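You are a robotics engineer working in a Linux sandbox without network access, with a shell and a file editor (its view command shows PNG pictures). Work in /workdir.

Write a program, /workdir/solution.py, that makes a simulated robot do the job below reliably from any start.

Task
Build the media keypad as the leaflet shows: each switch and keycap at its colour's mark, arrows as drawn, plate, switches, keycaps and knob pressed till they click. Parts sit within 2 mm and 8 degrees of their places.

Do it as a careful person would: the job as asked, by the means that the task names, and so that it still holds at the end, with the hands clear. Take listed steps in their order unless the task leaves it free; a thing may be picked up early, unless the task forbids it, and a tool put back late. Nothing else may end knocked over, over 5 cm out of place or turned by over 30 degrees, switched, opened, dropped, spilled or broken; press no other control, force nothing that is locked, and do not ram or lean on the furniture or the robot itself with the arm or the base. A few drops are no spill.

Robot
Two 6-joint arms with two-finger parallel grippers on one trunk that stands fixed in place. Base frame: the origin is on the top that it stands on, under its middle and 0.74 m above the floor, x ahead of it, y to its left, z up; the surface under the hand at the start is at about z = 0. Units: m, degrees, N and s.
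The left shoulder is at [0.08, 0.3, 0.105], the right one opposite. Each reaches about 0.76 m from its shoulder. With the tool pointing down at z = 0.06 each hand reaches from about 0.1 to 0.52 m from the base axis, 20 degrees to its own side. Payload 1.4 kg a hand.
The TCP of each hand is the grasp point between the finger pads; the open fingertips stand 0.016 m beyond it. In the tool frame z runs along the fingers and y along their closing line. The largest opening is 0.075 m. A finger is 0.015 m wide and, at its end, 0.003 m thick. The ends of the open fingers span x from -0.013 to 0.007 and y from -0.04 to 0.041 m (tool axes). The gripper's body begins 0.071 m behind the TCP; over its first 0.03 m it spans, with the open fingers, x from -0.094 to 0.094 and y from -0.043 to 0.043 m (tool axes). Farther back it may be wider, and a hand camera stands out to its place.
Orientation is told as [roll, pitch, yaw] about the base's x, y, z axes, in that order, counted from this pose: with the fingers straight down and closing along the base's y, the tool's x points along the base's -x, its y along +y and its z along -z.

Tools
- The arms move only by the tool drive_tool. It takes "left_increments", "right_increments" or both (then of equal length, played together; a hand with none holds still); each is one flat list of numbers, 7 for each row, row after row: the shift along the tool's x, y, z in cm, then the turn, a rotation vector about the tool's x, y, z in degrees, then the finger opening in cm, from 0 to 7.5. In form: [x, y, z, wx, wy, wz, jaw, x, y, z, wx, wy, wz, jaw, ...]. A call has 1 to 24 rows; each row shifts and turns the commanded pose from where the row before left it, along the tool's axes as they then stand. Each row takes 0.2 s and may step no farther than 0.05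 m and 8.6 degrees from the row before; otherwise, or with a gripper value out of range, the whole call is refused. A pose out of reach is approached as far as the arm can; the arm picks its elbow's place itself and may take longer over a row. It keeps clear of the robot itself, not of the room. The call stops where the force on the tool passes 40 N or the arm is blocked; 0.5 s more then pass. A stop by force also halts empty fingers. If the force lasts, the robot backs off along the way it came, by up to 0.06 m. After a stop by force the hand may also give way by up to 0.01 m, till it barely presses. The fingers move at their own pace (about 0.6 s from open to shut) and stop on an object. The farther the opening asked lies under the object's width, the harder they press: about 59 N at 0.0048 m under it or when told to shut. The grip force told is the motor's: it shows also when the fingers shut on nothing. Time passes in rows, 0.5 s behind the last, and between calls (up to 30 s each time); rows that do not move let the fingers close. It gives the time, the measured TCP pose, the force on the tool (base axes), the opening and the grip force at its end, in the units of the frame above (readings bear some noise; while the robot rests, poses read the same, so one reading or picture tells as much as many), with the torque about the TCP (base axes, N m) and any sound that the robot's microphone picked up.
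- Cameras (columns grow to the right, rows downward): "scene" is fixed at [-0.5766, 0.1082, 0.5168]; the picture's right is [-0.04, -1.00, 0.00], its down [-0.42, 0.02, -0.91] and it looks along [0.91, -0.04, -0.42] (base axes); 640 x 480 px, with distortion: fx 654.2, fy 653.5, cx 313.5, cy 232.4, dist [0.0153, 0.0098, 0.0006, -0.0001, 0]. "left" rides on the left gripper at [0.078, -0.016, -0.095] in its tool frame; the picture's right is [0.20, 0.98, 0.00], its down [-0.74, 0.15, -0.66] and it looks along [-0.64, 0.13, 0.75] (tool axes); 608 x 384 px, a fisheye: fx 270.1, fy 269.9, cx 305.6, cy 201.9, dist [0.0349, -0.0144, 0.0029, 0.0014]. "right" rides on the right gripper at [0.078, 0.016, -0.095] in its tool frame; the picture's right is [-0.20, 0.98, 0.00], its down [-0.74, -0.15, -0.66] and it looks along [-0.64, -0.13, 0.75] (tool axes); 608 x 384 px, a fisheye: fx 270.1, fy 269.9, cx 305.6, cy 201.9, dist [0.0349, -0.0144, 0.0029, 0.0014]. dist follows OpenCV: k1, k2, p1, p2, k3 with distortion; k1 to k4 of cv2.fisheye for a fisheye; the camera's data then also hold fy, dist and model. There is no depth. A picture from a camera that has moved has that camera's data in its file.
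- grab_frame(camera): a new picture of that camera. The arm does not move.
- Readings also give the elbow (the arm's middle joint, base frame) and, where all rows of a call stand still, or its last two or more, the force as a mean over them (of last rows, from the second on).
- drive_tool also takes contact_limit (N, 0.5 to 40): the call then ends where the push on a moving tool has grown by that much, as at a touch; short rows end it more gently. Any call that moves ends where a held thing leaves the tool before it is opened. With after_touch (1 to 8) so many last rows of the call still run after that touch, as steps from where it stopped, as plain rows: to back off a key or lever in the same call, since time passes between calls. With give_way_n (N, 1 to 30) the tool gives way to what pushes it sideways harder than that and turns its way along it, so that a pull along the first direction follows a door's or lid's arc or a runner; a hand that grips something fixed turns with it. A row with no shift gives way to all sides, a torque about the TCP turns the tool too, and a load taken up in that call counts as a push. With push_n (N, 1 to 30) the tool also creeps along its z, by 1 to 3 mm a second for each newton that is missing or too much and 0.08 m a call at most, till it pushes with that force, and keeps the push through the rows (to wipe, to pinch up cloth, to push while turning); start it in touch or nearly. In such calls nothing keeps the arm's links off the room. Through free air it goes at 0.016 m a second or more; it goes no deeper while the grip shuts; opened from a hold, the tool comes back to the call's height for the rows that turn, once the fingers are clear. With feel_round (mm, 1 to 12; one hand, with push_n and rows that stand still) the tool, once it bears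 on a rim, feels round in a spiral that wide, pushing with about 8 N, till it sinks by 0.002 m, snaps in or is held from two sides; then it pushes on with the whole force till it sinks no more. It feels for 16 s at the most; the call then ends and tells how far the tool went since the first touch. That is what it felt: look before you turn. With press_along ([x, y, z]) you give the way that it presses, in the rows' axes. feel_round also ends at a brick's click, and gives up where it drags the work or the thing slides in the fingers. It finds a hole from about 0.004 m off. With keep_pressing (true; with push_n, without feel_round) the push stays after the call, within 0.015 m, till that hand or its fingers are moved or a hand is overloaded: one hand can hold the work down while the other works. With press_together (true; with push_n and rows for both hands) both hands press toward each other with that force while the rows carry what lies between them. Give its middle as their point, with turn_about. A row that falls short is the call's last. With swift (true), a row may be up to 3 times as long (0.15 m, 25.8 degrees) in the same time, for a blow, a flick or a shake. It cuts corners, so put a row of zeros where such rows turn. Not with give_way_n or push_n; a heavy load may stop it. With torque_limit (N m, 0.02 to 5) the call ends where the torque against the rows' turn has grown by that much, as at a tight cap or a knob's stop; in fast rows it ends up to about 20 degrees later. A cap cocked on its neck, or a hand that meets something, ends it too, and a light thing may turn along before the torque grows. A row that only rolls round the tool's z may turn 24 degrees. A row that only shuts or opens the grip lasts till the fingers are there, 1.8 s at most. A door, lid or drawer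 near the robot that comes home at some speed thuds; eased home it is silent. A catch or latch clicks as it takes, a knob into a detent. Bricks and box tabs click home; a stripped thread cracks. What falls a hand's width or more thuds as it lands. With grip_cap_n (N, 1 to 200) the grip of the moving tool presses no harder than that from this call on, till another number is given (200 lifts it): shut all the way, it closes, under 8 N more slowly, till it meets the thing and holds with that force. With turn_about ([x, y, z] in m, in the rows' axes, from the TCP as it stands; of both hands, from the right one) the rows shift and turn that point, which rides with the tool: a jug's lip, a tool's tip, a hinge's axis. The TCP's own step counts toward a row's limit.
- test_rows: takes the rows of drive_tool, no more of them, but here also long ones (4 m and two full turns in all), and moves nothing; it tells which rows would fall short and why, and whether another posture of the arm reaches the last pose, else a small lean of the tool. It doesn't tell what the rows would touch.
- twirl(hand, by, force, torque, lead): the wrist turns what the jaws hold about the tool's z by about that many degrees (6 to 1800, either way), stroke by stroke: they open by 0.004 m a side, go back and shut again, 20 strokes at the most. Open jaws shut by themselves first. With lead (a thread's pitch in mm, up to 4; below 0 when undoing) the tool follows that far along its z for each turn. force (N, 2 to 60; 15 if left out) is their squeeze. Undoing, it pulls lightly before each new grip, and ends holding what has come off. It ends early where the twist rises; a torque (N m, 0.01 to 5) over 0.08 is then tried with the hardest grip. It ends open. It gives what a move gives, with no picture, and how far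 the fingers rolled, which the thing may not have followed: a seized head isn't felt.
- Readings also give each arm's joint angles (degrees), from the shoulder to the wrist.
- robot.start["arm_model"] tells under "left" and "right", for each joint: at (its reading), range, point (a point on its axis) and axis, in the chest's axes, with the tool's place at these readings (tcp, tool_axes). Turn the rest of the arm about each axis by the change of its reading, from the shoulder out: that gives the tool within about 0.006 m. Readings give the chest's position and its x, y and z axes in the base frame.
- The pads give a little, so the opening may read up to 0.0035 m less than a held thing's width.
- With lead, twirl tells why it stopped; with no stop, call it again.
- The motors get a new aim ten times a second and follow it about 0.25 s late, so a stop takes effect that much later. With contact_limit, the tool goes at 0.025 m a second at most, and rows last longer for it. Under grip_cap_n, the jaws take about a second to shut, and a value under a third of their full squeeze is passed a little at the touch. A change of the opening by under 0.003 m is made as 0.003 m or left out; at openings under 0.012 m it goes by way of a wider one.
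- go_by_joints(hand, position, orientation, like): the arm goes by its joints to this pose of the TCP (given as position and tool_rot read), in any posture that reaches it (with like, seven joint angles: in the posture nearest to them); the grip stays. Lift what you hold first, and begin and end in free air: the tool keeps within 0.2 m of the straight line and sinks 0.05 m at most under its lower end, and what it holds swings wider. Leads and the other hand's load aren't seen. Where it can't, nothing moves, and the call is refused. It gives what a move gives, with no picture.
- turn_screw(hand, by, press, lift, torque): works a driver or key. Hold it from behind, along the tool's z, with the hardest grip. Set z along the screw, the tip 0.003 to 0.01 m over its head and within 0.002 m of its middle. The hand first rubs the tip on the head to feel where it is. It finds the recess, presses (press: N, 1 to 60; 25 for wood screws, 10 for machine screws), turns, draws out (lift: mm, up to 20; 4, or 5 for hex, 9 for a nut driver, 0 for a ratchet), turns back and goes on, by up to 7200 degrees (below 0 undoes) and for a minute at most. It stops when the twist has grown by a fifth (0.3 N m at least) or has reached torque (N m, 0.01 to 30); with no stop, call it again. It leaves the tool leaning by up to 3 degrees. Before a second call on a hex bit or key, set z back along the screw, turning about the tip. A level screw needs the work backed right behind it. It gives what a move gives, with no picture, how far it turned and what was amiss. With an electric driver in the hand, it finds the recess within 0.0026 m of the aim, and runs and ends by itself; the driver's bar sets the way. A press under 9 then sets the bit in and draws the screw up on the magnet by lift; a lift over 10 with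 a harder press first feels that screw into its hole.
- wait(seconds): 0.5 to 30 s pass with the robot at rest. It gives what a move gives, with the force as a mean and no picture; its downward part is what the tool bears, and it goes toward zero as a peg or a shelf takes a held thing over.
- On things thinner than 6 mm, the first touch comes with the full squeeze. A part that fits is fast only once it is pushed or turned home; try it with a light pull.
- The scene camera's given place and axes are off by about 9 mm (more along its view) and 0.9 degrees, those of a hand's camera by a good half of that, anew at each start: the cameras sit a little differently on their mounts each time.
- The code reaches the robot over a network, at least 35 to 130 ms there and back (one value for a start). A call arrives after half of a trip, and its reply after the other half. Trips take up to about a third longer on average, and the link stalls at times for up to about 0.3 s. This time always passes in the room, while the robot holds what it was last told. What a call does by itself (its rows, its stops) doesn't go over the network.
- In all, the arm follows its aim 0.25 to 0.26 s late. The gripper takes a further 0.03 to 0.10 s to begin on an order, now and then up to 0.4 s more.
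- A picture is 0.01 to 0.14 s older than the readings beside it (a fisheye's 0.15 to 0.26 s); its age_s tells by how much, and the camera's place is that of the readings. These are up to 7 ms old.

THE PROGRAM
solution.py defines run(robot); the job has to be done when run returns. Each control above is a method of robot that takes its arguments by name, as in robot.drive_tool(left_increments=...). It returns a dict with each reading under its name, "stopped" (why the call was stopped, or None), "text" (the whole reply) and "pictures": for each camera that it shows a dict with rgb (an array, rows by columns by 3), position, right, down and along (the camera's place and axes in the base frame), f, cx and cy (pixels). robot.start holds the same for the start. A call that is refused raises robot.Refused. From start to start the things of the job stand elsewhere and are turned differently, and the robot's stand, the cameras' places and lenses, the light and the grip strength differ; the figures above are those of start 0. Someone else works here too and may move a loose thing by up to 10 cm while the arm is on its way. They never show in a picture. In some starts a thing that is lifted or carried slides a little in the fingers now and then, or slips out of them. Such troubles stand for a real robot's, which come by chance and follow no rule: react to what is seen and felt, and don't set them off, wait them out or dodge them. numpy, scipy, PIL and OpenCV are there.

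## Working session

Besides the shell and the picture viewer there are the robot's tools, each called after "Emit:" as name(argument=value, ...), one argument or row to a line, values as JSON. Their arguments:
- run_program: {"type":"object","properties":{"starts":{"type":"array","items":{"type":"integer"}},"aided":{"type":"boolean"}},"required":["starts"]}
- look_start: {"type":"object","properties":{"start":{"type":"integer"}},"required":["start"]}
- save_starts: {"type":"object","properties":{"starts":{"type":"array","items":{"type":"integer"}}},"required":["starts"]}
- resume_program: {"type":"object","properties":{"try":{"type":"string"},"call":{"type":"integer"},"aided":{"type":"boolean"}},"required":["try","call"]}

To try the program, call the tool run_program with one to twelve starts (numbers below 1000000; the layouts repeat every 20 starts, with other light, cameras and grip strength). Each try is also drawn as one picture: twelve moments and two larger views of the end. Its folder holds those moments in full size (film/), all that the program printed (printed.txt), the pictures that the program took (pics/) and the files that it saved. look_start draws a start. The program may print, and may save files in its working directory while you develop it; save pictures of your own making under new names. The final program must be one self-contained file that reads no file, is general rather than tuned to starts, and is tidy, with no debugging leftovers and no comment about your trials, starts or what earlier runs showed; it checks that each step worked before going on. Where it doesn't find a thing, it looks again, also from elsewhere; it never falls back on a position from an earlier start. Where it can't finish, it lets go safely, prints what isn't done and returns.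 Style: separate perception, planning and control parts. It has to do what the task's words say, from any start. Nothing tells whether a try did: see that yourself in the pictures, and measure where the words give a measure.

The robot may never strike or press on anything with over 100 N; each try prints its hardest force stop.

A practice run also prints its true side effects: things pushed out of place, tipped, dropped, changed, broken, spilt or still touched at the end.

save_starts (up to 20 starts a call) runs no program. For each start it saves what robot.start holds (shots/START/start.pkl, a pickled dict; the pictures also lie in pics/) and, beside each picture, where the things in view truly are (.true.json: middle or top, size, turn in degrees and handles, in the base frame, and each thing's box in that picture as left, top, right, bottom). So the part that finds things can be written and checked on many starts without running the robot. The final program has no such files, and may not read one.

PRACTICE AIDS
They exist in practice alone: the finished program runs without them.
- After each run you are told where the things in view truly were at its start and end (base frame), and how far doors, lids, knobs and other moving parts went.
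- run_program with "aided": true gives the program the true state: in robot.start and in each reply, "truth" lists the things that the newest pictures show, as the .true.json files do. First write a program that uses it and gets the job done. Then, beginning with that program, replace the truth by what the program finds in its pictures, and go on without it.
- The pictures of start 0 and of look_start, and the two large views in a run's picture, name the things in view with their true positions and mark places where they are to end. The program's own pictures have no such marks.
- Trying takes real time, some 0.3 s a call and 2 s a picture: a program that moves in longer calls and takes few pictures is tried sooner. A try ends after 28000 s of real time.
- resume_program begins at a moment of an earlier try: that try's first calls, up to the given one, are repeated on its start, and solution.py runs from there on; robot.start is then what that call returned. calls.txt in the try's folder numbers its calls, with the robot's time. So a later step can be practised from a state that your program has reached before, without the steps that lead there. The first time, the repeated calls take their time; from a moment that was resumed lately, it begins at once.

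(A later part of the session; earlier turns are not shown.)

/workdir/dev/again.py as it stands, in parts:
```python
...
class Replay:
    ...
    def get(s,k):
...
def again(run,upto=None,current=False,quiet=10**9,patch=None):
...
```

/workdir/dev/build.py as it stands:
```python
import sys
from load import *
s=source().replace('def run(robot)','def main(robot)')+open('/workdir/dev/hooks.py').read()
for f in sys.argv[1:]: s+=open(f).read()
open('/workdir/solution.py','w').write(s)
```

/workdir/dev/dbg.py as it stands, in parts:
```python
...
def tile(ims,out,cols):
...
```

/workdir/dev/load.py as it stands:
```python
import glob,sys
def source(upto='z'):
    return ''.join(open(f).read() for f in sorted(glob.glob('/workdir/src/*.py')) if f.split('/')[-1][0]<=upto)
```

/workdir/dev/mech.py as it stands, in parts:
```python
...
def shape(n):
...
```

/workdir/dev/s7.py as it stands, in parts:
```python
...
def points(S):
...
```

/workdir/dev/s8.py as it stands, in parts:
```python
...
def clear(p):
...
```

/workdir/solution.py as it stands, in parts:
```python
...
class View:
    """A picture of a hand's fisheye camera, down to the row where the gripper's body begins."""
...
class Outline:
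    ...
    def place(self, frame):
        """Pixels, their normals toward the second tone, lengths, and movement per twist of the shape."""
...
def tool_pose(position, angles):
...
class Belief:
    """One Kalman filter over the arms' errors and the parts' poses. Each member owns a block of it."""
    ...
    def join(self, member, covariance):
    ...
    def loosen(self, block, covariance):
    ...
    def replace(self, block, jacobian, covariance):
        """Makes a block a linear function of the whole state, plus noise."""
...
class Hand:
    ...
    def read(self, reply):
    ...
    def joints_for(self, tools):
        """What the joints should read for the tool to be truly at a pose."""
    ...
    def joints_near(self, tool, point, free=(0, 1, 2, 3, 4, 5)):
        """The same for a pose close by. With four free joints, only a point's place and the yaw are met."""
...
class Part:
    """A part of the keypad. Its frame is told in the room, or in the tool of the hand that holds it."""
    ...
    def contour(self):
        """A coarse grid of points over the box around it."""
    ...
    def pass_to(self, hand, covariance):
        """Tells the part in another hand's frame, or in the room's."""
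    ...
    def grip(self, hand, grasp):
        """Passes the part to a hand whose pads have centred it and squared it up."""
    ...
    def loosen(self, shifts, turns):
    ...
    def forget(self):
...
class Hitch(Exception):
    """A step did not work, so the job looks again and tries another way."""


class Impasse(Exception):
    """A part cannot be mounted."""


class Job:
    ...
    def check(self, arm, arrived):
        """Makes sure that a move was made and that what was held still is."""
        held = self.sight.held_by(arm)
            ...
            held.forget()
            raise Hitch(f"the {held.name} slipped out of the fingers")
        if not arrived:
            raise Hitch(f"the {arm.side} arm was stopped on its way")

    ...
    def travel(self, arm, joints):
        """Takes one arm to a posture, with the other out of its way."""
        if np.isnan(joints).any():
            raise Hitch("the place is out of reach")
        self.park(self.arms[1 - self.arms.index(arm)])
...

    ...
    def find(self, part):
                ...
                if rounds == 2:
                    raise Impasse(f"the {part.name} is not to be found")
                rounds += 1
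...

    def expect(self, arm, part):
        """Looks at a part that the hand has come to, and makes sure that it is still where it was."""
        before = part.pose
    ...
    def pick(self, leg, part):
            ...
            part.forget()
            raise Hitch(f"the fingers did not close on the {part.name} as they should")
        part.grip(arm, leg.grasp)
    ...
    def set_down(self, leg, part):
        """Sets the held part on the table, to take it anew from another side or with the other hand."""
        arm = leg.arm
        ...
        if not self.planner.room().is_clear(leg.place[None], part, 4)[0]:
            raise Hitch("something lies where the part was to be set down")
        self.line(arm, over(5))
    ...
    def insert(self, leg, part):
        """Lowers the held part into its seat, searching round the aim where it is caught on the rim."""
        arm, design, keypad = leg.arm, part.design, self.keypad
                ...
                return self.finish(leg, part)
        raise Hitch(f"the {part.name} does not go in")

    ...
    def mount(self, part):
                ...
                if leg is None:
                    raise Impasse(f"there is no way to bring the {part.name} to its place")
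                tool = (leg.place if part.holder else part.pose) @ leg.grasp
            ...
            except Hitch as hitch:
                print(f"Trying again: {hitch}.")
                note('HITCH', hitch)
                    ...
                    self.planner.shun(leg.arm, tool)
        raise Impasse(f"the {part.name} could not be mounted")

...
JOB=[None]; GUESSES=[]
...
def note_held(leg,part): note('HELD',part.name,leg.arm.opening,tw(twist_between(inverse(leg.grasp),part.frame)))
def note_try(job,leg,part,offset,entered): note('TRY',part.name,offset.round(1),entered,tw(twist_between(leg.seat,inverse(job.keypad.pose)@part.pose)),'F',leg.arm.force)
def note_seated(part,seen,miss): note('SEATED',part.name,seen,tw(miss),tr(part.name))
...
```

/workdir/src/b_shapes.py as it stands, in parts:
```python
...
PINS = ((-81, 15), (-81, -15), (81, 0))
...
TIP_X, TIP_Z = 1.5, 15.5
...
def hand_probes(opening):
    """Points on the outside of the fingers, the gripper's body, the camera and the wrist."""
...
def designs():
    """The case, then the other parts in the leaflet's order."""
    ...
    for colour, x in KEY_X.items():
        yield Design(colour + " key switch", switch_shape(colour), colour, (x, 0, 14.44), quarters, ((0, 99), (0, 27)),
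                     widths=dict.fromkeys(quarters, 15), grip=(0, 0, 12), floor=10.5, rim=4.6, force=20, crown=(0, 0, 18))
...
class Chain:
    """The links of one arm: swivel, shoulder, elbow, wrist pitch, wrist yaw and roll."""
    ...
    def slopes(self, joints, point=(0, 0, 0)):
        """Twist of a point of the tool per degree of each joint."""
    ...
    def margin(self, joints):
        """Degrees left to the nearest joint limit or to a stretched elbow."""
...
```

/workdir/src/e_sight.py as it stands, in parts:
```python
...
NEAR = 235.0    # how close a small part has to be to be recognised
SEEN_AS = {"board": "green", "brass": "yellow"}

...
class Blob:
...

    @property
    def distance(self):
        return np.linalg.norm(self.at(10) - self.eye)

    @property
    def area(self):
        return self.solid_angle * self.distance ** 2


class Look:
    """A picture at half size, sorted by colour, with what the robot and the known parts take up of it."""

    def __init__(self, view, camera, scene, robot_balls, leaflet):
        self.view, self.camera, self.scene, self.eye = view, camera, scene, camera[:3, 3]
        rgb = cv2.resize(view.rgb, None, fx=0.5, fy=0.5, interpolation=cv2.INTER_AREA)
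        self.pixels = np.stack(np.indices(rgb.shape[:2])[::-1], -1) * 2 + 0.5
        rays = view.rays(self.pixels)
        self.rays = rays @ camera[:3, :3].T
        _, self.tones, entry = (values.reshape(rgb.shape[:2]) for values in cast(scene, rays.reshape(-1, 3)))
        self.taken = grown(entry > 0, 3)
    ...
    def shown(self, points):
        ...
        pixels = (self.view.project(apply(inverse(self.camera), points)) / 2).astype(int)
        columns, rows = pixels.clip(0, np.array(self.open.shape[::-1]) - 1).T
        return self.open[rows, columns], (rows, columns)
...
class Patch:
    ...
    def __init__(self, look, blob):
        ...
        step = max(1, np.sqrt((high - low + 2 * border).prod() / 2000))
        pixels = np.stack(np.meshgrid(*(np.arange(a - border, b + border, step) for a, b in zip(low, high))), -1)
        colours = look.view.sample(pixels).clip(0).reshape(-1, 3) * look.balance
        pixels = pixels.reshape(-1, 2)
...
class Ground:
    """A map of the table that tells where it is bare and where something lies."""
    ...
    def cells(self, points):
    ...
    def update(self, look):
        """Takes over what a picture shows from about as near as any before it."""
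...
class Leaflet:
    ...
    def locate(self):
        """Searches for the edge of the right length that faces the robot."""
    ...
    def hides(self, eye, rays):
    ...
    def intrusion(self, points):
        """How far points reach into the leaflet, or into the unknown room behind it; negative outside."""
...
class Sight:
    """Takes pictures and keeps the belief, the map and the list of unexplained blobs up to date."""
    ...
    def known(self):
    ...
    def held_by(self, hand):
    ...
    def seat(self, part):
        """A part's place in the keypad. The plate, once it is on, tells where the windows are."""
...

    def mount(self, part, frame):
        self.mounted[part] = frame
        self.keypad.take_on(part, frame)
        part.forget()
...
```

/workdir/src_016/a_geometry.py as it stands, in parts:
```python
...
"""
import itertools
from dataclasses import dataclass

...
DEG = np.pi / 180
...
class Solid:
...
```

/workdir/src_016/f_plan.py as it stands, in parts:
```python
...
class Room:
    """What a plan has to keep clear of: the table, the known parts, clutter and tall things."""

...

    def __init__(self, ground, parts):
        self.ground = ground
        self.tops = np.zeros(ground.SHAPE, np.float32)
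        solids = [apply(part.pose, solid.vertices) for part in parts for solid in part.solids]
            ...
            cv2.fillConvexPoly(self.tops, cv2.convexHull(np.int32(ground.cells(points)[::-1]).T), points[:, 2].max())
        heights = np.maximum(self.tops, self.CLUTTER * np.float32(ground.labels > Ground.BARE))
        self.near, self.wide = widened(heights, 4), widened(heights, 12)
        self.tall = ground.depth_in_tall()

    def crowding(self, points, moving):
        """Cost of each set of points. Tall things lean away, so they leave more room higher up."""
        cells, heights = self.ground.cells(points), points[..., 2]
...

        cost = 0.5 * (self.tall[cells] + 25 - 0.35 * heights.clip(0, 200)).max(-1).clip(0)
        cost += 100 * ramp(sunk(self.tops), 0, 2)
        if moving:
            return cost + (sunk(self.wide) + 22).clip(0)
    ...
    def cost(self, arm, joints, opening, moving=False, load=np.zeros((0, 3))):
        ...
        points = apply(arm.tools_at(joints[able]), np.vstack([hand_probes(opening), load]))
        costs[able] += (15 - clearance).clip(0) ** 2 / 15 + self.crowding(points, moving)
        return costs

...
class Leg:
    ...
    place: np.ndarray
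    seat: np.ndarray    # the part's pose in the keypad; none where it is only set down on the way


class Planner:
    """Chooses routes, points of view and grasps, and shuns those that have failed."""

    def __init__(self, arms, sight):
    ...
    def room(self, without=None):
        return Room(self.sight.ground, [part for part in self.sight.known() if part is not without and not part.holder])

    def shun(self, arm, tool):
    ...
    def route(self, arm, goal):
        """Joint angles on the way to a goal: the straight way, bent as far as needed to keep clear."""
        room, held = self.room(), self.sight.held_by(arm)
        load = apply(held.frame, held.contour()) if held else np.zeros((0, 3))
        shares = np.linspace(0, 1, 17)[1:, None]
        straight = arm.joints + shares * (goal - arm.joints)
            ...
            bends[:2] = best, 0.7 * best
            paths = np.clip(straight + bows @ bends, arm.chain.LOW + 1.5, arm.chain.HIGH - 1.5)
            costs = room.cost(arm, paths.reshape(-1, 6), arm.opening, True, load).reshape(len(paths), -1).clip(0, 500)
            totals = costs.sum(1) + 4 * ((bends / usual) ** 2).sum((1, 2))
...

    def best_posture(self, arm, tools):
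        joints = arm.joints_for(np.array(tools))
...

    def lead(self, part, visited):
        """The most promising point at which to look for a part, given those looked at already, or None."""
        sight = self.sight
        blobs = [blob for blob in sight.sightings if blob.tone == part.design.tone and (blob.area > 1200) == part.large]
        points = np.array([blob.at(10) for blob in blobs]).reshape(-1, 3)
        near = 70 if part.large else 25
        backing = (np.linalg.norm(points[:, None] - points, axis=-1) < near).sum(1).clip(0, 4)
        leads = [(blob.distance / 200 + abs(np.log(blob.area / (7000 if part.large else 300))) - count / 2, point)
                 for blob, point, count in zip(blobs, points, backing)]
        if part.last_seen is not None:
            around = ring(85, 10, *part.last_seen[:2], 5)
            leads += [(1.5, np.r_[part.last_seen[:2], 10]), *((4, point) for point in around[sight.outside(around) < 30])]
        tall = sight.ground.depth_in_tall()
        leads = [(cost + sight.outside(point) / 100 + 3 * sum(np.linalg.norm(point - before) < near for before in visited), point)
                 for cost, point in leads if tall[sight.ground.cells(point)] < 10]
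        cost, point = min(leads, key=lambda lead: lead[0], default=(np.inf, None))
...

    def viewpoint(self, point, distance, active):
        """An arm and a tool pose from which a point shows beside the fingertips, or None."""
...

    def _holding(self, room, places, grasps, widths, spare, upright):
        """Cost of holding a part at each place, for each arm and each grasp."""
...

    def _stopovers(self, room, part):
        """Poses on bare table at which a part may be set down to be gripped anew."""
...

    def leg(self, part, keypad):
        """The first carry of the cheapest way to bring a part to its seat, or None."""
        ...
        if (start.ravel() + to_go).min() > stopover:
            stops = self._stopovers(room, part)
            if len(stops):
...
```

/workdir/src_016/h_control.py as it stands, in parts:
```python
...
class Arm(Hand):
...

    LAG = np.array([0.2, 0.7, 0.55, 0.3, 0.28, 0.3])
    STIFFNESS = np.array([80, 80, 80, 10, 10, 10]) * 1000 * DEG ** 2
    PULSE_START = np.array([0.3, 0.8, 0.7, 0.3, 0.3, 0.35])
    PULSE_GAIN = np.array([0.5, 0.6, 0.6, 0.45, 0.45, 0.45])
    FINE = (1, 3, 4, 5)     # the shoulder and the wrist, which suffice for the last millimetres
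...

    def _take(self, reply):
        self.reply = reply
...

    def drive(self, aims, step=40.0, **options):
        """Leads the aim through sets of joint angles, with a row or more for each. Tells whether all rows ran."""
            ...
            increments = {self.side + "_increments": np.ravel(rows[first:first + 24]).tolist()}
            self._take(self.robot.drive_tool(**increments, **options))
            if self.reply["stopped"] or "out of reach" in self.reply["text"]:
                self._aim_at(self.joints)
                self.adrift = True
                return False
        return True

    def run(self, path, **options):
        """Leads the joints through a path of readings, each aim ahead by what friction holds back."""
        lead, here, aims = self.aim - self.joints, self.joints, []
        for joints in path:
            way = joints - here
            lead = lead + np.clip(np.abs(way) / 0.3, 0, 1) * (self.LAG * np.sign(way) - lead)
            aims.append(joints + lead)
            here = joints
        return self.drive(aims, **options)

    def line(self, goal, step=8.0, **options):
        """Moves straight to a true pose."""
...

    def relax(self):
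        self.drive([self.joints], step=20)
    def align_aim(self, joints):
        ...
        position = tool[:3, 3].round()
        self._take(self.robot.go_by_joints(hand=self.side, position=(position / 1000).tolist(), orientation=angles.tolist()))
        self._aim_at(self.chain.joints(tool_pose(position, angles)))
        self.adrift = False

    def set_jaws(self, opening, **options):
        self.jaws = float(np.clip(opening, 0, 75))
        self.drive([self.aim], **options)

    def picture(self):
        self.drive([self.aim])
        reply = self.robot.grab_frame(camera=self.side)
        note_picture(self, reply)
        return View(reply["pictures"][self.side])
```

```bash
cd /workdir; sed -i 's/((0, 99), (0, 27))/((0, 99), (0, 31))/' src/b_shapes.py; python - <<'E'
p='src/f_plan.py'; s=open(p).read()
s=s.replace('''the known parts, clutter and tall things."""''','''the known parts, clutter and the leaflet."""''')
s=s.replace('''    def __init__(self, ground, parts):
        self.ground = ground
''','''    def __init__(self, ground, leaflet, parts):
        self.ground, self.leaflet = ground, leaflet
''')
s=s.replace('''np.float32(ground.labels > Ground.BARE))''','''np.float32(ground.labels == Ground.CLUTTER))''')
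s=s.replace('''        self.tall = ground.depth_in_tall()
''','')
s=s.replace('''        """Cost of each set of points. Tall things lean away, so they leave more room higher up."""''','''        """Cost of each set of points. A hand on its way needs more room than one that is placed."""''')
s=s.replace('''        cost = 0.5 * (self.tall[cells] + 25 - 0.35 * heights.clip(0, 200)).max(-1).clip(0)
        cost += 100 * ramp(sunk(self.tops), 0, 2)
''','''        intrusion = self.leaflet.intrusion(points).max(-1)
        cost = 0.5 * (intrusion + 25).clip(0) + 60 * ramp(intrusion, -3, 15) + 100 * ramp(sunk(self.tops), 0, 2)
''')
s=s.replace('''        costs[able] += (15 - clearance).clip(0) ** 2 / 15 + self.crowding(points, moving)
''','''        stretched = (75 - joints[able, 2]).clip(0) / 14
        costs[able] += (15 - clearance).clip(0) ** 2 / 15 + self.crowding(points, moving) + (not moving) * stretched ** 2
''')
s=s.replace('''        return Room(self.sight.ground, [part for part in self.sight.known() if part is not without and not part.holder])
''','''        sight = self.sight
        return Room(sight.ground, sight.leaflet, [part for part in sight.known() if part is not without and not part.holder])

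    def _load(self, arm):
        held = self.sight.held_by(arm)
        return apply(held.frame, held.contour()) if held else np.zeros((0, 3))

    def crowding(self, arm):
        """How much too near to things the hand is for setting out."""
        return self.room().crowding(apply(arm.pose, np.vstack([hand_probes(arm.opening), self._load(arm)])), True)
''')
s=s.replace('''        """Joint angles on the way to a goal: the straight way, bent as far as needed to keep clear."""
        room, held = self.room(), self.sight.held_by(arm)
        load = apply(held.frame, held.contour()) if held else np.zeros((0, 3))
''','''        """Joint angles on the way to a goal: the straight way, bent as far as needed but never swung outward."""
        room, load = self.room(), self._load(arm)
        low, high = arm.chain.LOW + 1.5, arm.chain.HIGH - 1.5
        low[0] = min(arm.joints[0], goal[0]) - 2
''')
s=s.replace("arm.chain.LOW + 1.5, arm.chain.HIGH - 1.5)\n            costs","low, high)\n            costs")
a=s.index('    def best_posture'); b=s.index('    def lead(')
s=s[:a]+'''    def _viewing(self, room, arm, tools, points):
        """Cost of looking at some points from each tool pose."""
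        costs = room.cost(arm, arm.joints_for(tools), arm.opening, True, self._load(arm))
        return costs + 15 * (1 - self.sight.visible(arm, tools, points)) + (tilt(-tools) / 20) ** 2

    def best_view(self, arm, tools, points):
        """The tool pose among these that is easiest to reach and shows the most of some points."""
        return tools[self._viewing(self.room(), arm, np.array(tools), points).argmin()]

'''+s[b:]
s=s.replace('''        blobs = [blob for blob in sight.sightings if blob.tone == part.design.tone and (blob.area > 1200) == part.large]
''','''        blobs = [blob for blob in sight.sightings if blob.tone == part.design.tone
                 and (blob.area > 1200) == part.large and not sight.leaflet.hides(blob.eye, blob.ray)]
''')
s=s.replace('''        tall = sight.ground.depth_in_tall()
''','')
s=s.replace("if tall[sight.ground.cells(point)] < 10]","if sight.leaflet.intrusion(point) < 0]")
a=s.index('    def viewpoint'); b=s.index('    def _holding(')
s=s[:a]+'''    def viewpoint(self, point, large, active):
        """An arm and a tool pose from which a part at a point would show well, or None."""
        distance, radius = (235, 85) if large else (170, 25)
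        around = np.vstack([point, *(ring(size, point[2], *point[:2], 8) for size in (radius / 2, radius))])
        axes = np.array([turn(Z, yaw) @ pose(rotation=POINTING_DOWN) @ turn(Y, pitch) @ turn(X, lean)
                         for yaw in range(0, 360, 30) for pitch in (-20, 0, 20, 40) for lean in (-25, 0, 25)])
        gazes = unit(np.array([(-0.34, 0, 0.94), (-0.5, 0, 0.87), (-0.35, 0.45, 0.82), (-0.35, -0.45, 0.82)]))
        slant = np.arccos(-gazes @ axes[:, 2, :3].T).ravel() / DEG
        room, options = self.room(), []
        for arm, other in zip(self.arms, self.arms[::-1]):
            tools = np.vstack([pose(point) @ axes @ pose(-arm.seat[:3, 3] - distance * gaze) for gaze in gazes])
            costs = self._viewing(room, arm, tools, around) + self._shunning(arm, tools) + ((slant - 20) / 15) ** 2
            costs += 2 * (arm is not active) + 25 * bool(self.sight.held_by(other))
            options.append((costs.min(), arm, tools[costs.argmin()]))
        cost, arm, tool = min(options, key=lambda option: option[0])
        note('viewpoint', point, arm.side, cost)
        return (arm, tool) if cost < TOO_COSTLY / 3 else None

'''+s[b:]
a=s.index('    def _stopovers'); b=s.index('    def leg(')
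s=s[:a]+'''    def _stopovers(self, room, part, rests):
        """Poses on bare table at which a part may be set down."""
        spots = self.sight.bare_spots(room, 24, 60 if part.large else 25)
        places = np.array([shift(*spot) @ turn(Z, yaw) @ rest
                           for spot in spots for yaw in range(0, 360, 30) for rest in rests]).reshape(-1, 4, 4)
        return places[room.is_clear(places, part, 12)]

    def riddance(self, part):
        """The carry that sets a held part down as it is, or None."""
        room, arm, grasp = self.room(), part.holder, inverse(part.frame)
        lying = pose(rotation=part.pose[:3, :3])
        places = self._stopovers(room, part, [shift(z=-apply(lying, part.points)[:, 2].min()) @ lying])
        costs = room.cost(arm, arm.joints_for(places @ grasp), arm.opening + 10) + self._shunning(arm, places @ grasp)
        return Leg(arm, grasp, arm.opening + 2, places[costs.argmin()], None) if (costs < TOO_COSTLY).any() else None

'''+s[b:]
s=s.replace("stops = self._stopovers(room, part)","stops = self._stopovers(room, part, design.resting()[:None if tilt(part.pose) > 135 else 1])")
open(p,'w').write(s)

p='src/h_control.py'; s=open(p).read()
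s=s.replace('''    LAG = np.array([0.2, 0.7, 0.55, 0.3, 0.28, 0.3])
''','')
s=s.replace('''    PULSE_START = np.array([0.3, 0.8, 0.7, 0.3, 0.3, 0.35])
''','''    STICTION = np.array([0.1, 0.15, 0.2, 0.03, 0.06, 0.05])
''')
s=s.replace('''    def _take(self, reply):''','''    @property
    def lag(self):
        """By how much friction holds each joint back; the shoulder's grows with its load."""
        reach = np.hypot(*(self.chain.tool(self.joints)[:2, 3] - self.chain.foot[:2]))
        return np.array([0.17, max(0.25, 0.0015 * reach), 0.42, 0.28, 0.24, 0.3])

    def _call(self, control, **arguments):
        """Tells whether the robot did all that it was asked to."""
        try:
            self._take(control(**arguments))
            if not self.reply["stopped"] and "out of reach" not in self.reply["text"]:
                return True
        except self.robot.Refused:
            pass
        self._aim_at(self.joints)
        self.adrift = True
        return False

    def _take(self, reply):''')
s=s.replace('''            self._take(self.robot.drive_tool(**increments, **options))
            if self.reply["stopped"] or "out of reach" in self.reply["text"]:
                self._aim_at(self.joints)
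                self.adrift = True
                return False
''','''            if not self._call(self.robot.drive_tool, **increments):
                return False
''')
s=s.replace("def drive(self, aims, step=40.0, **options):","def drive(self, aims, step=40.0):")
s=s.replace("def run(self, path, **options):","def run(self, path):").replace("return self.drive(aims, **options)","return self.drive(aims)")
s=s.replace("lead, here, aims = self.aim - self.joints, self.joints, []","lead, lag, here, aims = self.aim - self.joints, self.lag, self.joints, []").replace("(self.LAG * np.sign(way) - lead)","(lag * np.sign(way) - lead)")
a=s.index('    def line('); b=s.index('    def relax(')
s=s[:a]+'''    def line(self, goal):
        """Moves straight to a true pose."""
        start = self.pose
        twist, (distance, angle) = twist_between(start, goal), gap(start, goal)
        shares = np.linspace(0, 1, int(max(distance / 8, angle / 2.5)) + 2)[1:]
        return self.run([self.joints_near(moved(start, twist * share), np.zeros(3)) for share in shares])

    def trim(self, goal, point, tolerances):
        """Brings a point of the tool to its place at a goal by short pulses, which move a stuck joint by little."""
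        resting = (self.aim + self.joints) / 2
        for _ in range(8):
            miss = self.joints_near(goal, point, self.FINE) - self.joints
            off = np.abs(miss) > tolerances
            if not off.any():
                break
            pulse = np.sign(miss) * (self.lag + self.STICTION) + miss.clip(-0.6, 0.6) * (1 / self.PULSE_GAIN - 1)
            resting = np.where(off, self.joints + miss, resting)
            if not self.drive([resting + off * pulse, resting, resting]):
                return False
        self.resting = resting
        return True

    def sink(self, goal, point):
        """Lowers a point of the tool to its height at a goal by the shoulder alone, so that the wrist stays as it is."""
        way = self.joints_near(goal, point, self.FINE)[1] - self.joints[1]
        aims = np.tile(self.aim, (2, 1))
        aims[:, 1] = self.joints[1] + self.lag[1] + np.array([-0.1, way])
        return self.drive(aims, step=2.5)

    def push(self, point, force):
        """Presses with a point of the tool. Each joint is aimed ahead by what its share of the force bends it."""
        bend = self.chain.slopes(self.joints, point)[:3].T @ force / self.STIFFNESS
        return self.drive([self.joints + bend + self.lag * np.tanh(bend)] * 2, step=12)

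'''.replace("        self.resting = resting\n","")+s[b:]
s=s.replace('''        self._take(self.robot.go_by_joints(hand=self.side, position=(position / 1000).tolist(), orientation=angles.tolist()))
        self._aim_at(self.chain.joints(tool_pose(position, angles)))
        self.adrift = False
''','''        aim = self.chain.joints(tool_pose(position, angles))
        if self.chain.margin(aim) > 0 and self._call(self.robot.go_by_joints, hand=self.side,
                                                     position=(position / 1000).tolist(), orientation=angles.tolist()):
            self._aim_at(aim)
            self.adrift = False
''')
s=s.replace("def set_jaws(self, opening, **options):","def set_jaws(self, opening):").replace("self.drive([self.aim], **options)","self.drive([self.aim])")
s=s.replace('''        return View(reply["pictures"][self.side])''','''        self.view = View(reply["pictures"][self.side])
        return self.view''')
open(p,'w').write(s)
E
cat > src/i_job.py <<'E'
# ======================================================================================
# The job
# ======================================================================================

SURVEY = np.array([(0, 0, 95, 84, 90, -75), (20, 20, 75, 76, 90, 0), (40, 0, 95, 84, 90, 100),
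                   (70, 0, 95, 84, 90, -40), Chain.PARKED], float)
OFFSETS = np.vstack([np.zeros((2, 2)), ring(1, 0, sides=4)[:, :2], ring(1.8, 0, sides=6)[:, :2]])
TIP = np.array([TIP_X, 0, TIP_Z])


class Hitch(Exception):
    """A step did not work, so the job looks again and tries another way."""


class Impasse(Exception):
    """A part cannot be mounted."""


class Job:
    def __init__(self, robot):
        belief = Belief()
        self.arms = [Arm(robot, belief, side) for side in ("left", "right")]
        self.parts = [Part(belief, design) for design in designs()]
        self.keypad = self.parts[0]
        self.sight = Sight(belief, self.arms, self.parts)
        self.planner = Planner(self.arms, self.sight)
        self.active = self.arms[0]

    # ---- moving

    def check(self, arm, arrived):
        """Makes sure that a move was made and that what was held still is."""
        held = self.sight.held_by(arm)
        if not arrived:
            arm.set_jaws(arm.jaws)
        if held and arm.opening < 2:
            held.forget()
            raise Hitch(f"the {held.name} slipped out of the fingers")
        if not arrived:
            raise Hitch(f"the {arm.side} arm was stopped on its way")

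    def line(self, arm, goal):
        self.check(arm, arm.line(goal))

    def go(self, arm, joints, jaws=None):
        crowding = self.planner.crowding(arm)
        if crowding > 4:
            arm.line(raised(arm.pose, min(crowding + 12, HOVER)))
        if arm.adrift:
            arm.align_aim(arm.joints)
        if jaws is not None and abs(jaws - arm.jaws) > 2:
            arm.set_jaws(jaws)
        self.check(arm, arm.run(self.planner.route(arm, joints)[1::2]))

    def park(self, arm):
        if np.abs(arm.joints - Chain.PARKED).max() > 5:
            self.go(arm, Chain.PARKED)

    def travel(self, arm, joints, jaws=None):
        """Takes one arm to a posture, with the other out of its way."""
        if np.isnan(joints).any():
            raise Hitch("the place is out of reach")
        self.park(self.arms[1 - self.arms.index(arm)])
        self.active = arm
        self.go(arm, joints, jaws)

    # ---- looking

    def look(self, arm, wanted=()):
        view = arm.picture()
        self.follow_held(arm, view)
        self.sight.survey(arm, view, wanted)
        return view

    def look_round(self, jitter=0.0):
        """Surveys the table with each empty hand."""
        for arm in self.arms:
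            for joints in [] if self.sight.held_by(arm) else SURVEY:
                with contextlib.suppress(Hitch):
                    self.travel(arm, joints + jitter * self.planner.random.uniform((0, -4, 0, -8, -10, -18), (10, 0, 4, 0, 10, 18)), 75)
                    view = arm.picture()
                    self.sight.fit_fingers(arm, view)
                    self.sight.survey(arm, view)
        self.sight.leaflet.locate()

    def find(self, part):
        """Follows up sightings till a part is recognised; where they run out, the hands look round again."""
        visited, rounds = [], 0
        while part.frame is None:
            point = self.planner.lead(part, visited)
            if point is None or len(visited) > 8 * (rounds + 1):
                if rounds == 3:
                    raise Impasse(f"the {part.name} is not to be found")
                rounds += 1
                self.look_round(jitter=1)
                continue
            visited.append(point)
            arm, tool = self.planner.viewpoint(point, part.large, self.active) or (None, None)
            if arm:
                self.planner.shun(arm, tool)
                self.travel(arm, arm.joints_for(tool))
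                self.look(arm)

    def expect(self, arm, part):
        """Looks at a part that the hand has come to, and makes sure that it is still where it was."""
        before = part.pose
        view = self.look(arm, [part])
        if part.frame is not None and not part.large:
            self.sight.confirm(arm, view, part)
        if part.frame is None or max(gap(before, part.pose)) > 15:
            raise Hitch(f"the {part.name} does not lie as it did")

    def follow_held(self, arm, view):
        """Measures how the held part sits; it may have slid or turned between the pads."""
        held = self.sight.held_by(arm)
        if held:
            for shifts, turns in (((0.15, 0.03, 0.15), (0.1, 0.4, 0.1)), ((2, 0.3, 3), (1.5, 7, 1.5)), ((3, 1, 3), (8, 8, 6))):
                held.loosen(shifts, turns)
                if self.sight.follow(arm, view, held) is not False:
                    break

    # ---- taking and setting down

    def pick(self, leg, part):
        arm = leg.arm

        def over(height):
            return raised(part.pose @ leg.grasp, height)

        def approach(height):
            self.line(arm, over(height))
            before = part.pose
            if self.sight.follow(arm, arm.picture(), part) is False and height > 2:
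                part.forget()
            if part.frame is None or gap(before, part.pose)[1] > 15:
                raise Hitch(f"the {part.name} does not lie as it did")

        self.travel(arm, arm.joints_for(over(HOVER)), leg.width + 14)
        self.expect(arm, part)
        approach(20 if part.large else apply(part.pose, part.points)[:, 2].max() - apply(over(0), TIP)[2] + 6)
        approach(1.5)
        self.check(arm, arm.trim(over(0), TIP, np.array([np.inf, 0.12, np.inf, 0.2, 0.3, 0.6])))
        arm.set_jaws(0)
        note('GRIP', part.name, arm.opening, twist_between(over(0), arm.pose)[:3])
        if not -4.5 < arm.opening - leg.width < 1.5:
            arm.set_jaws(leg.width + 14)
            arm.line(raised(arm.pose, HOVER))
            part.forget()
            raise Hitch(f"the fingers did not close on the {part.name} as they should")
        part.grip(arm, leg.grasp)
        self.line(arm, raised(arm.pose, HOVER))
        self.look(arm)
        note_held(leg, part)

    def let_go(self, arm, part, width):
        arm.relax()
        arm.set_jaws(width + 8)
        part.pass_to(None, spread((0.7, 0.7, 1.5), 1.5))
        arm.line(raised(arm.pose, HOVER))

    def set_down(self, leg, part):
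        """Sets the held part on the table, to take it anew from another side or with the other hand."""
        arm = leg.arm

        def over(height):
            return shift(z=height) @ leg.place @ inverse(part.frame)

        self.travel(arm, arm.joints_for(over(HOVER)))
        self.look(arm)
        if not self.planner.room().is_clear(leg.place[None], part, 4)[0]:
            raise Hitch("something lies where the part was to be set down")
        if not leg.has_slid(part):
            self.line(arm, over(5))
            self.check(arm, arm.sink(over(-4), part.frame[:3, 3]))
            self.let_go(arm, part, leg.width)
            part.loosen((2, 2, 1), (2, 2, 5))
            self.look(arm, [part])

    # ---- mounting

    def sitting(self, leg, part):
        """A part's pose in the frame of its seat."""
        return inverse(self.keypad.pose @ leg.seat) @ part.pose

    def sight_in(self, arm, part):
        """Measures the held part and the keypad from close by."""
        view, keypad = arm.picture(), self.keypad
        self.follow_held(arm, view)
        if self.sight.follow(arm, view, keypad) is False and not part.large:
            keypad.loosen((4, 4, 0), (0, 0, 3))
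            if not self.sight.follow(arm, view, keypad):
                raise Hitch("the keypad does not lie as it did")

    def insert(self, leg, part):
        """Lowers the held part into its seat, searching round the aim where it is caught on the rim."""
        arm, design, keypad = leg.arm, part.design, self.keypad

        def over(height, offset=(0, 0)):
            return keypad.pose @ leg.seat @ shift(*offset, height) @ inverse(part.frame)

        def approach(height, offset=(0, 0)):
            for _ in range(3):
                if leg.has_slid(part):
                    return False
                self.line(arm, over(height, offset))
                self.sight_in(arm, part)
                if max(gap(shift(*offset, height), self.sitting(leg, part))) < 2.2 + height / 15:
                    break
            return not leg.has_slid(part)

        views = [over(HOVER, (0, y)) for y in ((-80, -55, 55, 80) if part.large else (0,))]
        self.travel(arm, arm.joints_for(self.planner.best_view(arm, views, apply(keypad.pose, keypad.contour()))))
        self.expect(arm, keypad)
        if not approach(design.rim + 16):
            return
        clicks, silent = arm.clicks, 0
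        for count, offset in enumerate(OFFSETS * (1.3 if part.large else 0.7)):
            if not approach(design.rim + 4, offset):
                return
            tolerances = np.array([np.inf, np.inf, np.inf, 0.06, 0.08, 0.15 if part.large else 0.5])
            self.check(arm, arm.trim(over(design.rim, offset), part.frame[:3, 3], tolerances))
            self.check(arm, arm.sink(over(-2), part.frame[:3, 3]))
            entered = self.sitting(leg, part)[2, 3] < max(0.6 * design.rim, 2.5)
            note_try(self, leg, part, offset, entered)
            if entered or design.rim < 3 or count % 4 == 3:
                self.press(arm, part.frame[:3, 3], design.force)
                part.loosen((0.3, 0.05, 0.5), (0.2, 1, 0.2))
            keypad.loosen((0.3, 0.3, 0), (0, 0, 0.15))
            silent += self.sitting(leg, part)[2, 3] < 0.42 * design.rim
            if arm.clicks > clicks or (silent and not design.force):
                return self.finish(leg, part)
            if silent == 2 and design.crown:
                return self.tamp(leg, part)
        raise Hitch(f"the {part.name} does not go in")

    def press(self, arm, point, limit):
        """Pushes down with a point of the tool, harder and harder till something clicks."""
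        clicks = arm.clicks
        for force in np.arange(6, max(limit, 6) + 1, 3.7):
            pushed = arm.push(point, -force * Z)
            note('  press', force, arm.force, arm.clicks - clicks)
            if not pushed or arm.clicks > clicks or np.linalg.norm(arm.force) > 34:
                break
        arm.relax()
        if arm.clicks == clicks:
            self.check(arm, True)

    def tamp(self, leg, part):
        """Lets go of a part that stands in its seat but has not clicked, and presses it home with the fingertips."""
        arm, design = leg.arm, part.design
        self.let_go(arm, part, leg.width)
        self.expect(arm, part)
        if max(gap(np.eye(4), self.sitting(leg, part))) > 6:
            raise Hitch(f"the {part.name} does not stand in its seat")

        def over(height, axes):
            return shift(*apply(part.pose, design.crown) + height * Z) @ axes @ shift(*-TIP)

        arm.set_jaws(0)
        poses = [over(20, turn(Z, yaw) @ pose(rotation=POINTING_DOWN) @ turn(Y, pitch))
                 for yaw in range(0, 360, 30) for pitch in (-15, 0, 15)]
        tool = self.planner.best_view(arm, poses, apply(part.pose, part.contour()))
        axes, clicks = pose(rotation=tool[:3, :3]), arm.clicks
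        self.travel(arm, arm.joints_for(tool))
        self.line(arm, over(5, axes))
        self.sight.follow(arm, arm.picture(), self.keypad)
        self.check(arm, arm.trim(over(2, axes), TIP, np.array([np.inf, np.inf, np.inf, 0.15, 0.15, np.inf])))
        self.check(arm, arm.sink(over(-3, axes), TIP))
        self.press(arm, TIP, design.force + 4)
        arm.line(raised(arm.pose, HOVER))
        if arm.clicks == clicks:
            raise Hitch(f"the {part.name} does not click")
        self.sight.mount(part, leg.seat)

    def finish(self, leg, part):
        """Lets go of a part in its seat and looks how it sits. One that has not clicked is judged by that."""
        arm, keypad = leg.arm, self.keypad
        self.let_go(arm, part, leg.width)
        keypad.loosen((0.5, 0.5, 0), (0, 0, 0.3))
        view = arm.picture()
        seen = self.sight.follow(arm, view, part)
        self.sight.follow(arm, view, keypad)
        note_seated(part, seen, twist_between(np.eye(4), self.sitting(leg, part)))
        if part.design.force:
            self.sight.mount(part, leg.seat)
        elif not seen:
            part.forget()

    def lies_on_pins(self, part):
        pins = np.c_[PINS, np.zeros(3)]
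        misses = apply(inverse(self.keypad.pose @ self.sight.seat(part)) @ part.pose, pins) - pins
        return not part.holder and (np.abs(misses) < (3, 3, 5)).all()

    def advance(self, part):
        """Takes the next step toward mounting a part."""
        self.find(self.keypad)
        self.find(part)
        if not part.design.force and self.lies_on_pins(part):
            return self.sight.mount(part, self.sight.seat(part))
        leg = self.planner.leg(part, self.keypad) or (part.holder and self.planner.riddance(part))
        if not leg:
            if not part.holder:
                part.forget()
            raise Hitch(f"there is no way to bring the {part.name} to its place")
        tool = (leg.place if part.holder else part.pose) @ leg.grasp
        try:
            (self.pick if not part.holder else self.set_down if leg.seat is None else self.insert)(leg, part)
        except Hitch:
            self.planner.shun(leg.arm, tool)
            raise

    def mount(self, part):
        for _ in range(30):
            try:
                self.advance(part)
            except Hitch as hitch:
                print(f"Trying again: {hitch}.")
                note('HITCH', hitch)
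            if part in self.sight.mounted:
                return
        raise Impasse(f"the {part.name} could not be mounted")

    def build(self):
        for arm in self.arms:
            self.sight.fit_fingers(arm, arm.view)
            self.sight.survey(arm, arm.view)
            arm.align_aim(arm.joints + (0, -2, -2, 4, 0, 0))
            arm.align_aim(arm.joints + (0, -2, 0, 2, 0, 0))
        self.look_round()
        for part in self.parts[1:]:
            self.mount(part)

    def withdraw(self):
        """Sets down what a hand still holds and takes both hands clear."""
        for arm, _ in itertools.product(self.arms, range(3)):
            with contextlib.suppress(Hitch):
                held = self.sight.held_by(arm)
                leg = held and self.planner.riddance(held)
                if leg:
                    self.set_down(leg, held)
                if not self.sight.held_by(arm):
                    self.park(arm)


def run(robot):
    job = JOB[0] = Job(robot)
    try:
        job.build()
    except Impasse as impasse:
        missing = [part.name for part in job.parts[1:] if part not in job.sight.mounted]
        print(f"Not finished, since {impasse}. Not mounted: {', '.join(missing)}.")
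    else:
        print("The keypad is built.")
    job.withdraw()


E
python - <<'E'
p='/workdir/src/a_geometry.py'; s=open(p).read()
s=s.replace("import itertools\n","import contextlib\nimport itertools\n"); open(p,'w').write(s)
p='/workdir/src/f_plan.py'; s=open(p).read()
s=s.replace('''none where it is only set down on the way
''','''none where it is only set down on the way

    def has_slid(self, part):
        """Whether the held part sits so differently by now that the carry has to be planned anew."""
        return max(gap(inverse(self.grasp), part.frame)) > 5.5
''')
open(p,'w').write(s)
p='/workdir/src/e_sight.py'; s=open(p).read()
s=s.replace('''    def mount(self, part, frame):
        self.mounted[part] = frame
''','''    def mount(self, part, seat):
        """Enters a part as mounted. A large one keeps the bit of play with which it was last seen."""
        play = twist_between(seat, inverse(self.keypad.pose) @ part.pose).clip(-PLAY, PLAY)
        self.mounted[part] = frame = moved(seat, play * part.large)
''')
s=s.replace('''SEEN_AS = ''','''PLAY = np.array([0.8, 0.8, 0, 0, 0, 0.5 * DEG])    # how far the board and the plate can lie off on the pins
SEEN_AS = ''',1)
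open(p,'w').write(s)
E
cat > dev/feed.py <<'E'
"""feeds the survey pictures of recorded runs to the current finder: python feed.py RUN [RUN...]"""
import sys,time
from again import *
def feed(run,upto=36,quiet=True):
    N={'__name__':'x'}; exec(compile(open('/workdir/solution.py').read(),'/workdir/solution.py','exec'),N); exec(open('/workdir/dev/dbg.py').read(),N)
    R=Replay(run); N['TRUTH'].update({t['name']:t for t in R.start.get('truth') or []})
    note=N['note']
    if quiet: N['note']=lambda *a: note(*a) if a[0] in('FOUND','LEAFLET') else None
    job=N['JOB'][0]=N['Job'](R)
    for arm in job.arms: job.sight.fit_fingers(arm,arm.view); job.sight.survey(arm,arm.view)
    for k in range(1,min(upto+1,len(R.L))):
        name,kw,d=R.L[k]
        if 'refused' in d: continue
        if name=='grab_frame':
            d=R.get(k); N['TRUTH'].update({t['name']:t for t in d.get('truth') or []})
            arm=job.arms[kw['camera']=='right']; v=N['View'](d['pictures'][arm.side]); job.sight.fit_fingers(arm,v); job.sight.survey(arm,v)
        else: job.arms[kw.get('hand')=='right' or 'right_increments' in kw].read(d)
    t=time.time(); job.sight.leaflet.locate(); print('t',time.time()-t)
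    return N
if __name__=='__main__':
    ims=[]
    for run in sys.argv[1:]:
        print('==',run); N=feed(run,33); l=N['JOB'][0].sight.leaflet; g=l.steps/l.views[...,None]
        im=np.uint8(np.clip(128+127*np.dstack([g[...,0],g[...,1],g[...,0]]),0,255))
        if l.frame is not None:
            p=(N['apply'](l.frame,[(0,-210,0),(0,210,0),(190,210,0),(190,-210,0)])[:,:2]-N['Ground'].CORNER)/4
            cv2.polylines(im,[np.int32(p[:,::-1])],True,(0,255,255),1)
        ims.append(im[::-1,::-1].copy())
    N['tile'](ims,'/workdir/v/a.png',4)
E
cd dev; python build.py; OMP_NUM_THREADS=1 python feed.py 016_start0 016_start4 016_start7 016_start10
```

```text
== 016_start0
 FOUND switch plate [516.  179.7  11.5] yaw -119 tilt 1 | true [521. 183.  16.] yaw -116 tilt 0Traceback (most recent call last):
  File "/workdir/dev/feed.py", line 23, in <module>
    print('==',run); N=feed(run,33); l=N['JOB'][0].sight.leaflet; g=l.steps/l.views[...,None]
                       ~~~~^^^^^^^^
  File "/workdir/dev/feed.py", line 10, in feed
    for arm in job.arms: job.sight.fit_fingers(arm,arm.view); job.sight.survey(arm,arm.view)
                                                              ~~~~~~~~~~~~~~~~^^^^^^^^^^^^^^
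  File "/workdir/solution.py", line 1297, in survey
    self.leaflet.gather(look)
    ~~~~~~~~~~~~~~~~~~~^^^^^^
  File "/workdir/solution.py", line 1136, in gather
    shown &= ~look.taken[pixels] & (np.linalg.norm(self.points - look.eye, axis=-1) < 560)
             ~~~~~~~~~~~~~~~~~~~~^~~~~~~~~~~~~~~~~~~~~~~~~~~~~~~~~~~~~~~~~~~~~~~~~~~~~~~~~
ValueError: operands could not be broadcast together with shapes (380,280) (280,380) 
```

```bash
cd /workdir; python - <<'E'
p='/workdir/src/e_sight.py'; s=open(p).read()
s=s.replace("columns, rows = pixels.clip(0, np.array(self.open.shape[::-1]) - 1).T","columns, rows = np.moveaxis(pixels.clip(0, np.array(self.open.shape[::-1]) - 1), -1, 0)")
open(p,'w').write(s)
E
cd dev; python build.py; OMP_NUM_THREADS=1 python feed.py 016_start0 016_start4 016_start7 016_start10
```

```text
== 016_start0
 FOUND switch plate [516.  179.7  11.5] yaw -119 tilt 1 | true [521. 183.  16.] yaw -116 tilt 0
 FOUND keypad case [364.8  91.    0. ] yaw -58 tilt 0 | true [371.  94.  12.] yaw -58 tilt 0
 FOUND circuit board [291.4 304.3  -0.6] yaw -109 tilt 2 | true [298. 303.  10.] yaw -109 tilt 0
 LEAFLET (array([538.,  18.]), -50, 'centre', array([600., -55.])) 0.45 | true [619. -35. 133.] yaw -139 tilt 0
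t 0.0812692642211914
== 016_start4
 FOUND keypad case [379.7 203.6  -0. ] yaw 133 tilt 0 | true [385. 205.  12.] yaw 134 tilt 0
 FOUND switch plate [360.7 476.7  16.1] yaw -76 tilt 2 | true [358. 474.  16.] yaw -76 tilt 0
 FOUND circuit board [331.1 327.8   5.6] yaw -173 tilt 1 | true [335. 335.  10.] yaw -175 tilt 0
 LEAFLET (array([539., 206.]), 4, 'centre', array([635., 213.])) 0.45 | true [626. 204. 133.] yaw -88 tilt 0
t 0.08673405647277832
== 016_start7
 FOUND switch plate [372.  342.6  13.2] yaw -70 tilt 0 | true [371. 341.  16.] yaw -69 tilt 0
 FOUND circuit board [164.3 442.9   0.3] yaw -43 tilt 1 | true [167. 445.  10.] yaw -43 tilt 0
 FOUND keypad case [419.8 -39.6   0. ] yaw 114 tilt 0 | true [413. -42.  12.] yaw 115 tilt 0
 LEAFLET (array([507., 307.]), 6, 'centre', array([602., 317.])) 0.49 | true [600. 315. 133.] yaw -84 tilt 0
t 0.08100724220275879
== 016_start10
 FOUND switch plate [341.7 233.1  15.8] yaw -91 tilt 2 | true [344. 234.  16.] yaw -92 tilt 0
 FOUND green key switch [ 399.8 -272.5    1.4] yaw 5 tilt 1 | true [ 404. -272.    9.] yaw -177 tilt 0
 FOUND circuit board [193.4 320.   -4.6] yaw -96 tilt 1 | true [182. 320.  10.] yaw -97 tilt 0
 FOUND keypad case [289.6  46.5   0. ] yaw 16 tilt 0 | true [276.  43.  12.] yaw 15 tilt 0
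 FOUND purple key switch [ 342.4 -196.8    2.5] yaw 26 tilt 1 | true [ 353. -199.    9.] yaw 27 tilt 0
 LEAFLET (array([443.,  24.]), -12, 'centre', array([537.,   5.])) 0.45 | true None
t 0.08868694305419922
```

```bash
cd /workdir/dev; cat > arr.py <<'E'
import sys
from again import *
M={'__name__':'x'}; exec(open('/workdir/solution.py').read(),M)
parts={d.name:M['Part'](M['Belief'](),d) for d in M['designs']()}
M['note']=lambda *a:None
N=again(sys.argv[1])
last=None
for k,name,view,fit,m in N['FITS']:
    if name in('yellow keycap','green keycap','blue keycap') and fit.support>.5:
        M['ARROWS'].clear(); M['arrow_scores'](view,parts[name],fit.pose,[])
        if M['ARROWS']:
            _,d,f,s=M['ARROWS'][0]
            if d<200 and (last is None or last[0]!=name or k-last[1]>8 ): print(k,name[:3],'d%.0f f%.2f s%.2f'%(d,f,fit.support),np.round(s,2)); last=(name,k)
E
(OMP_NUM_THREADS=1 python arr.py 016_start10 > /tmp/a10.txt 2>&1 &) ; time OMP_NUM_THREADS=1 python arr.py 016_start4 | tail -32; sleep 20; tail -32 /tmp/a10.txt
```

```text
Trying again: the circuit board slipped out of the fingers.
Trying again: the red key switch does not go in.
Trying again: the red key switch does not go in.
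mounted 13
cpu 54 calls 1045
812 yel d165 f0.90 s0.92 [0.99 0.32 0.93 0.33]
823 yel d132 f0.82 s0.94 [0.96 0.24 0.85 0.24]
841 yel d166 f0.90 s0.94 [0.97 0.3  0.91 0.3 ]
849 gre d156 f0.85 s0.96 [0.98 0.81 0.79 0.81]
849 blu d164 f0.80 s0.97 [0.98 0.33 0.88 0.33]
852 gre d142 f0.85 s1.00 [0.98 0.79 0.78 0.8 ]
860 blu d182 f0.80 s1.00 [0.98 0.33 0.89 0.33]
864 gre d131 f0.83 s0.97 [0.96 0.8  0.77 0.79]
877 gre d166 f0.90 s1.00 [0.99 0.84 0.81 0.84]
893 gre d131 f0.81 s0.99 [0.97 0.82 0.77 0.81]
910 gre d165 f0.87 s0.97 [0.97 0.84 0.81 0.84]
913 blu d165 f0.91 s0.99 [0.99 0.3  0.91 0.32]
924 blu d131 f0.82 s0.92 [0.96 0.27 0.84 0.26]
934 blu d166 f0.89 s0.98 [0.98 0.32 0.89 0.3 ]
944 blu d131 f0.83 s1.00 [0.98 0.34 0.87 0.34]
956 blu d130 f0.81 s0.78 [0.78 0.38 0.76 0.4 ]
966 blu d162 f0.90 s0.98 [0.97 0.38 0.9  0.37]
real	0m54.516s
user	0m53.014s
sys	0m1.219s
```

```bash
sleep 15; tail -32 /tmp/a10.txt
```

```text
Trying again: the left arm was stopped on its way.
Trying again: the circuit board is not where it was.
Trying again: the circuit board does not lie flat on the pins.
Trying again: the keypad case is not where it was.
Trying again: the right arm was stopped on its way.
Trying again: the purple key switch does not go in.
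Trying again: the purple key switch does not go in.
Trying again: the purple key switch does not go in.
mounted 13
cpu 74 calls 1347
274 gre d162 f1.00 s1.00 [0.36 0.31 0.37 0.3 ]
340 gre d195 f0.77 s0.93 [0.99 0.88 0.85 0.88]
352 gre d198 f0.77 s0.86 [0.99 0.88 0.86 0.88]
409 yel d193 f0.85 s0.98 [0.98 0.34 0.94 0.35]
420 yel d193 f0.84 s1.00 [0.98 0.35 0.94 0.38]
689 gre d196 f0.76 s0.96 [0.99 0.9  0.86 0.88]
919 gre d200 f0.78 s0.94 [0.99 0.86 0.83 0.85]
1175 yel d168 f0.89 s0.98 [0.98 0.38 0.92 0.37]
1186 yel d136 f0.80 s0.88 [0.86 0.42 0.79 0.43]
1204 yel d169 f0.89 s0.89 [0.98 0.34 0.91 0.39]
1207 gre d170 f0.89 s0.96 [0.99 0.86 0.83 0.85]
1219 gre d134 f0.80 s0.88 [0.94 0.8  0.75 0.79]
1240 gre d165 f0.88 s0.99 [0.99 0.83 0.81 0.83]
1243 blu d171 f0.88 s0.83 [0.9  0.34 0.97 0.37]
1256 blu d136 f0.81 s0.80 [0.82 0.4  0.91 0.37]
1272 blu d171 f0.85 s0.79 [0.91 0.33 0.97 0.3 ]
```

```bash
cd /workdir
cd dev; python build.py
```

```text
(no output)
```

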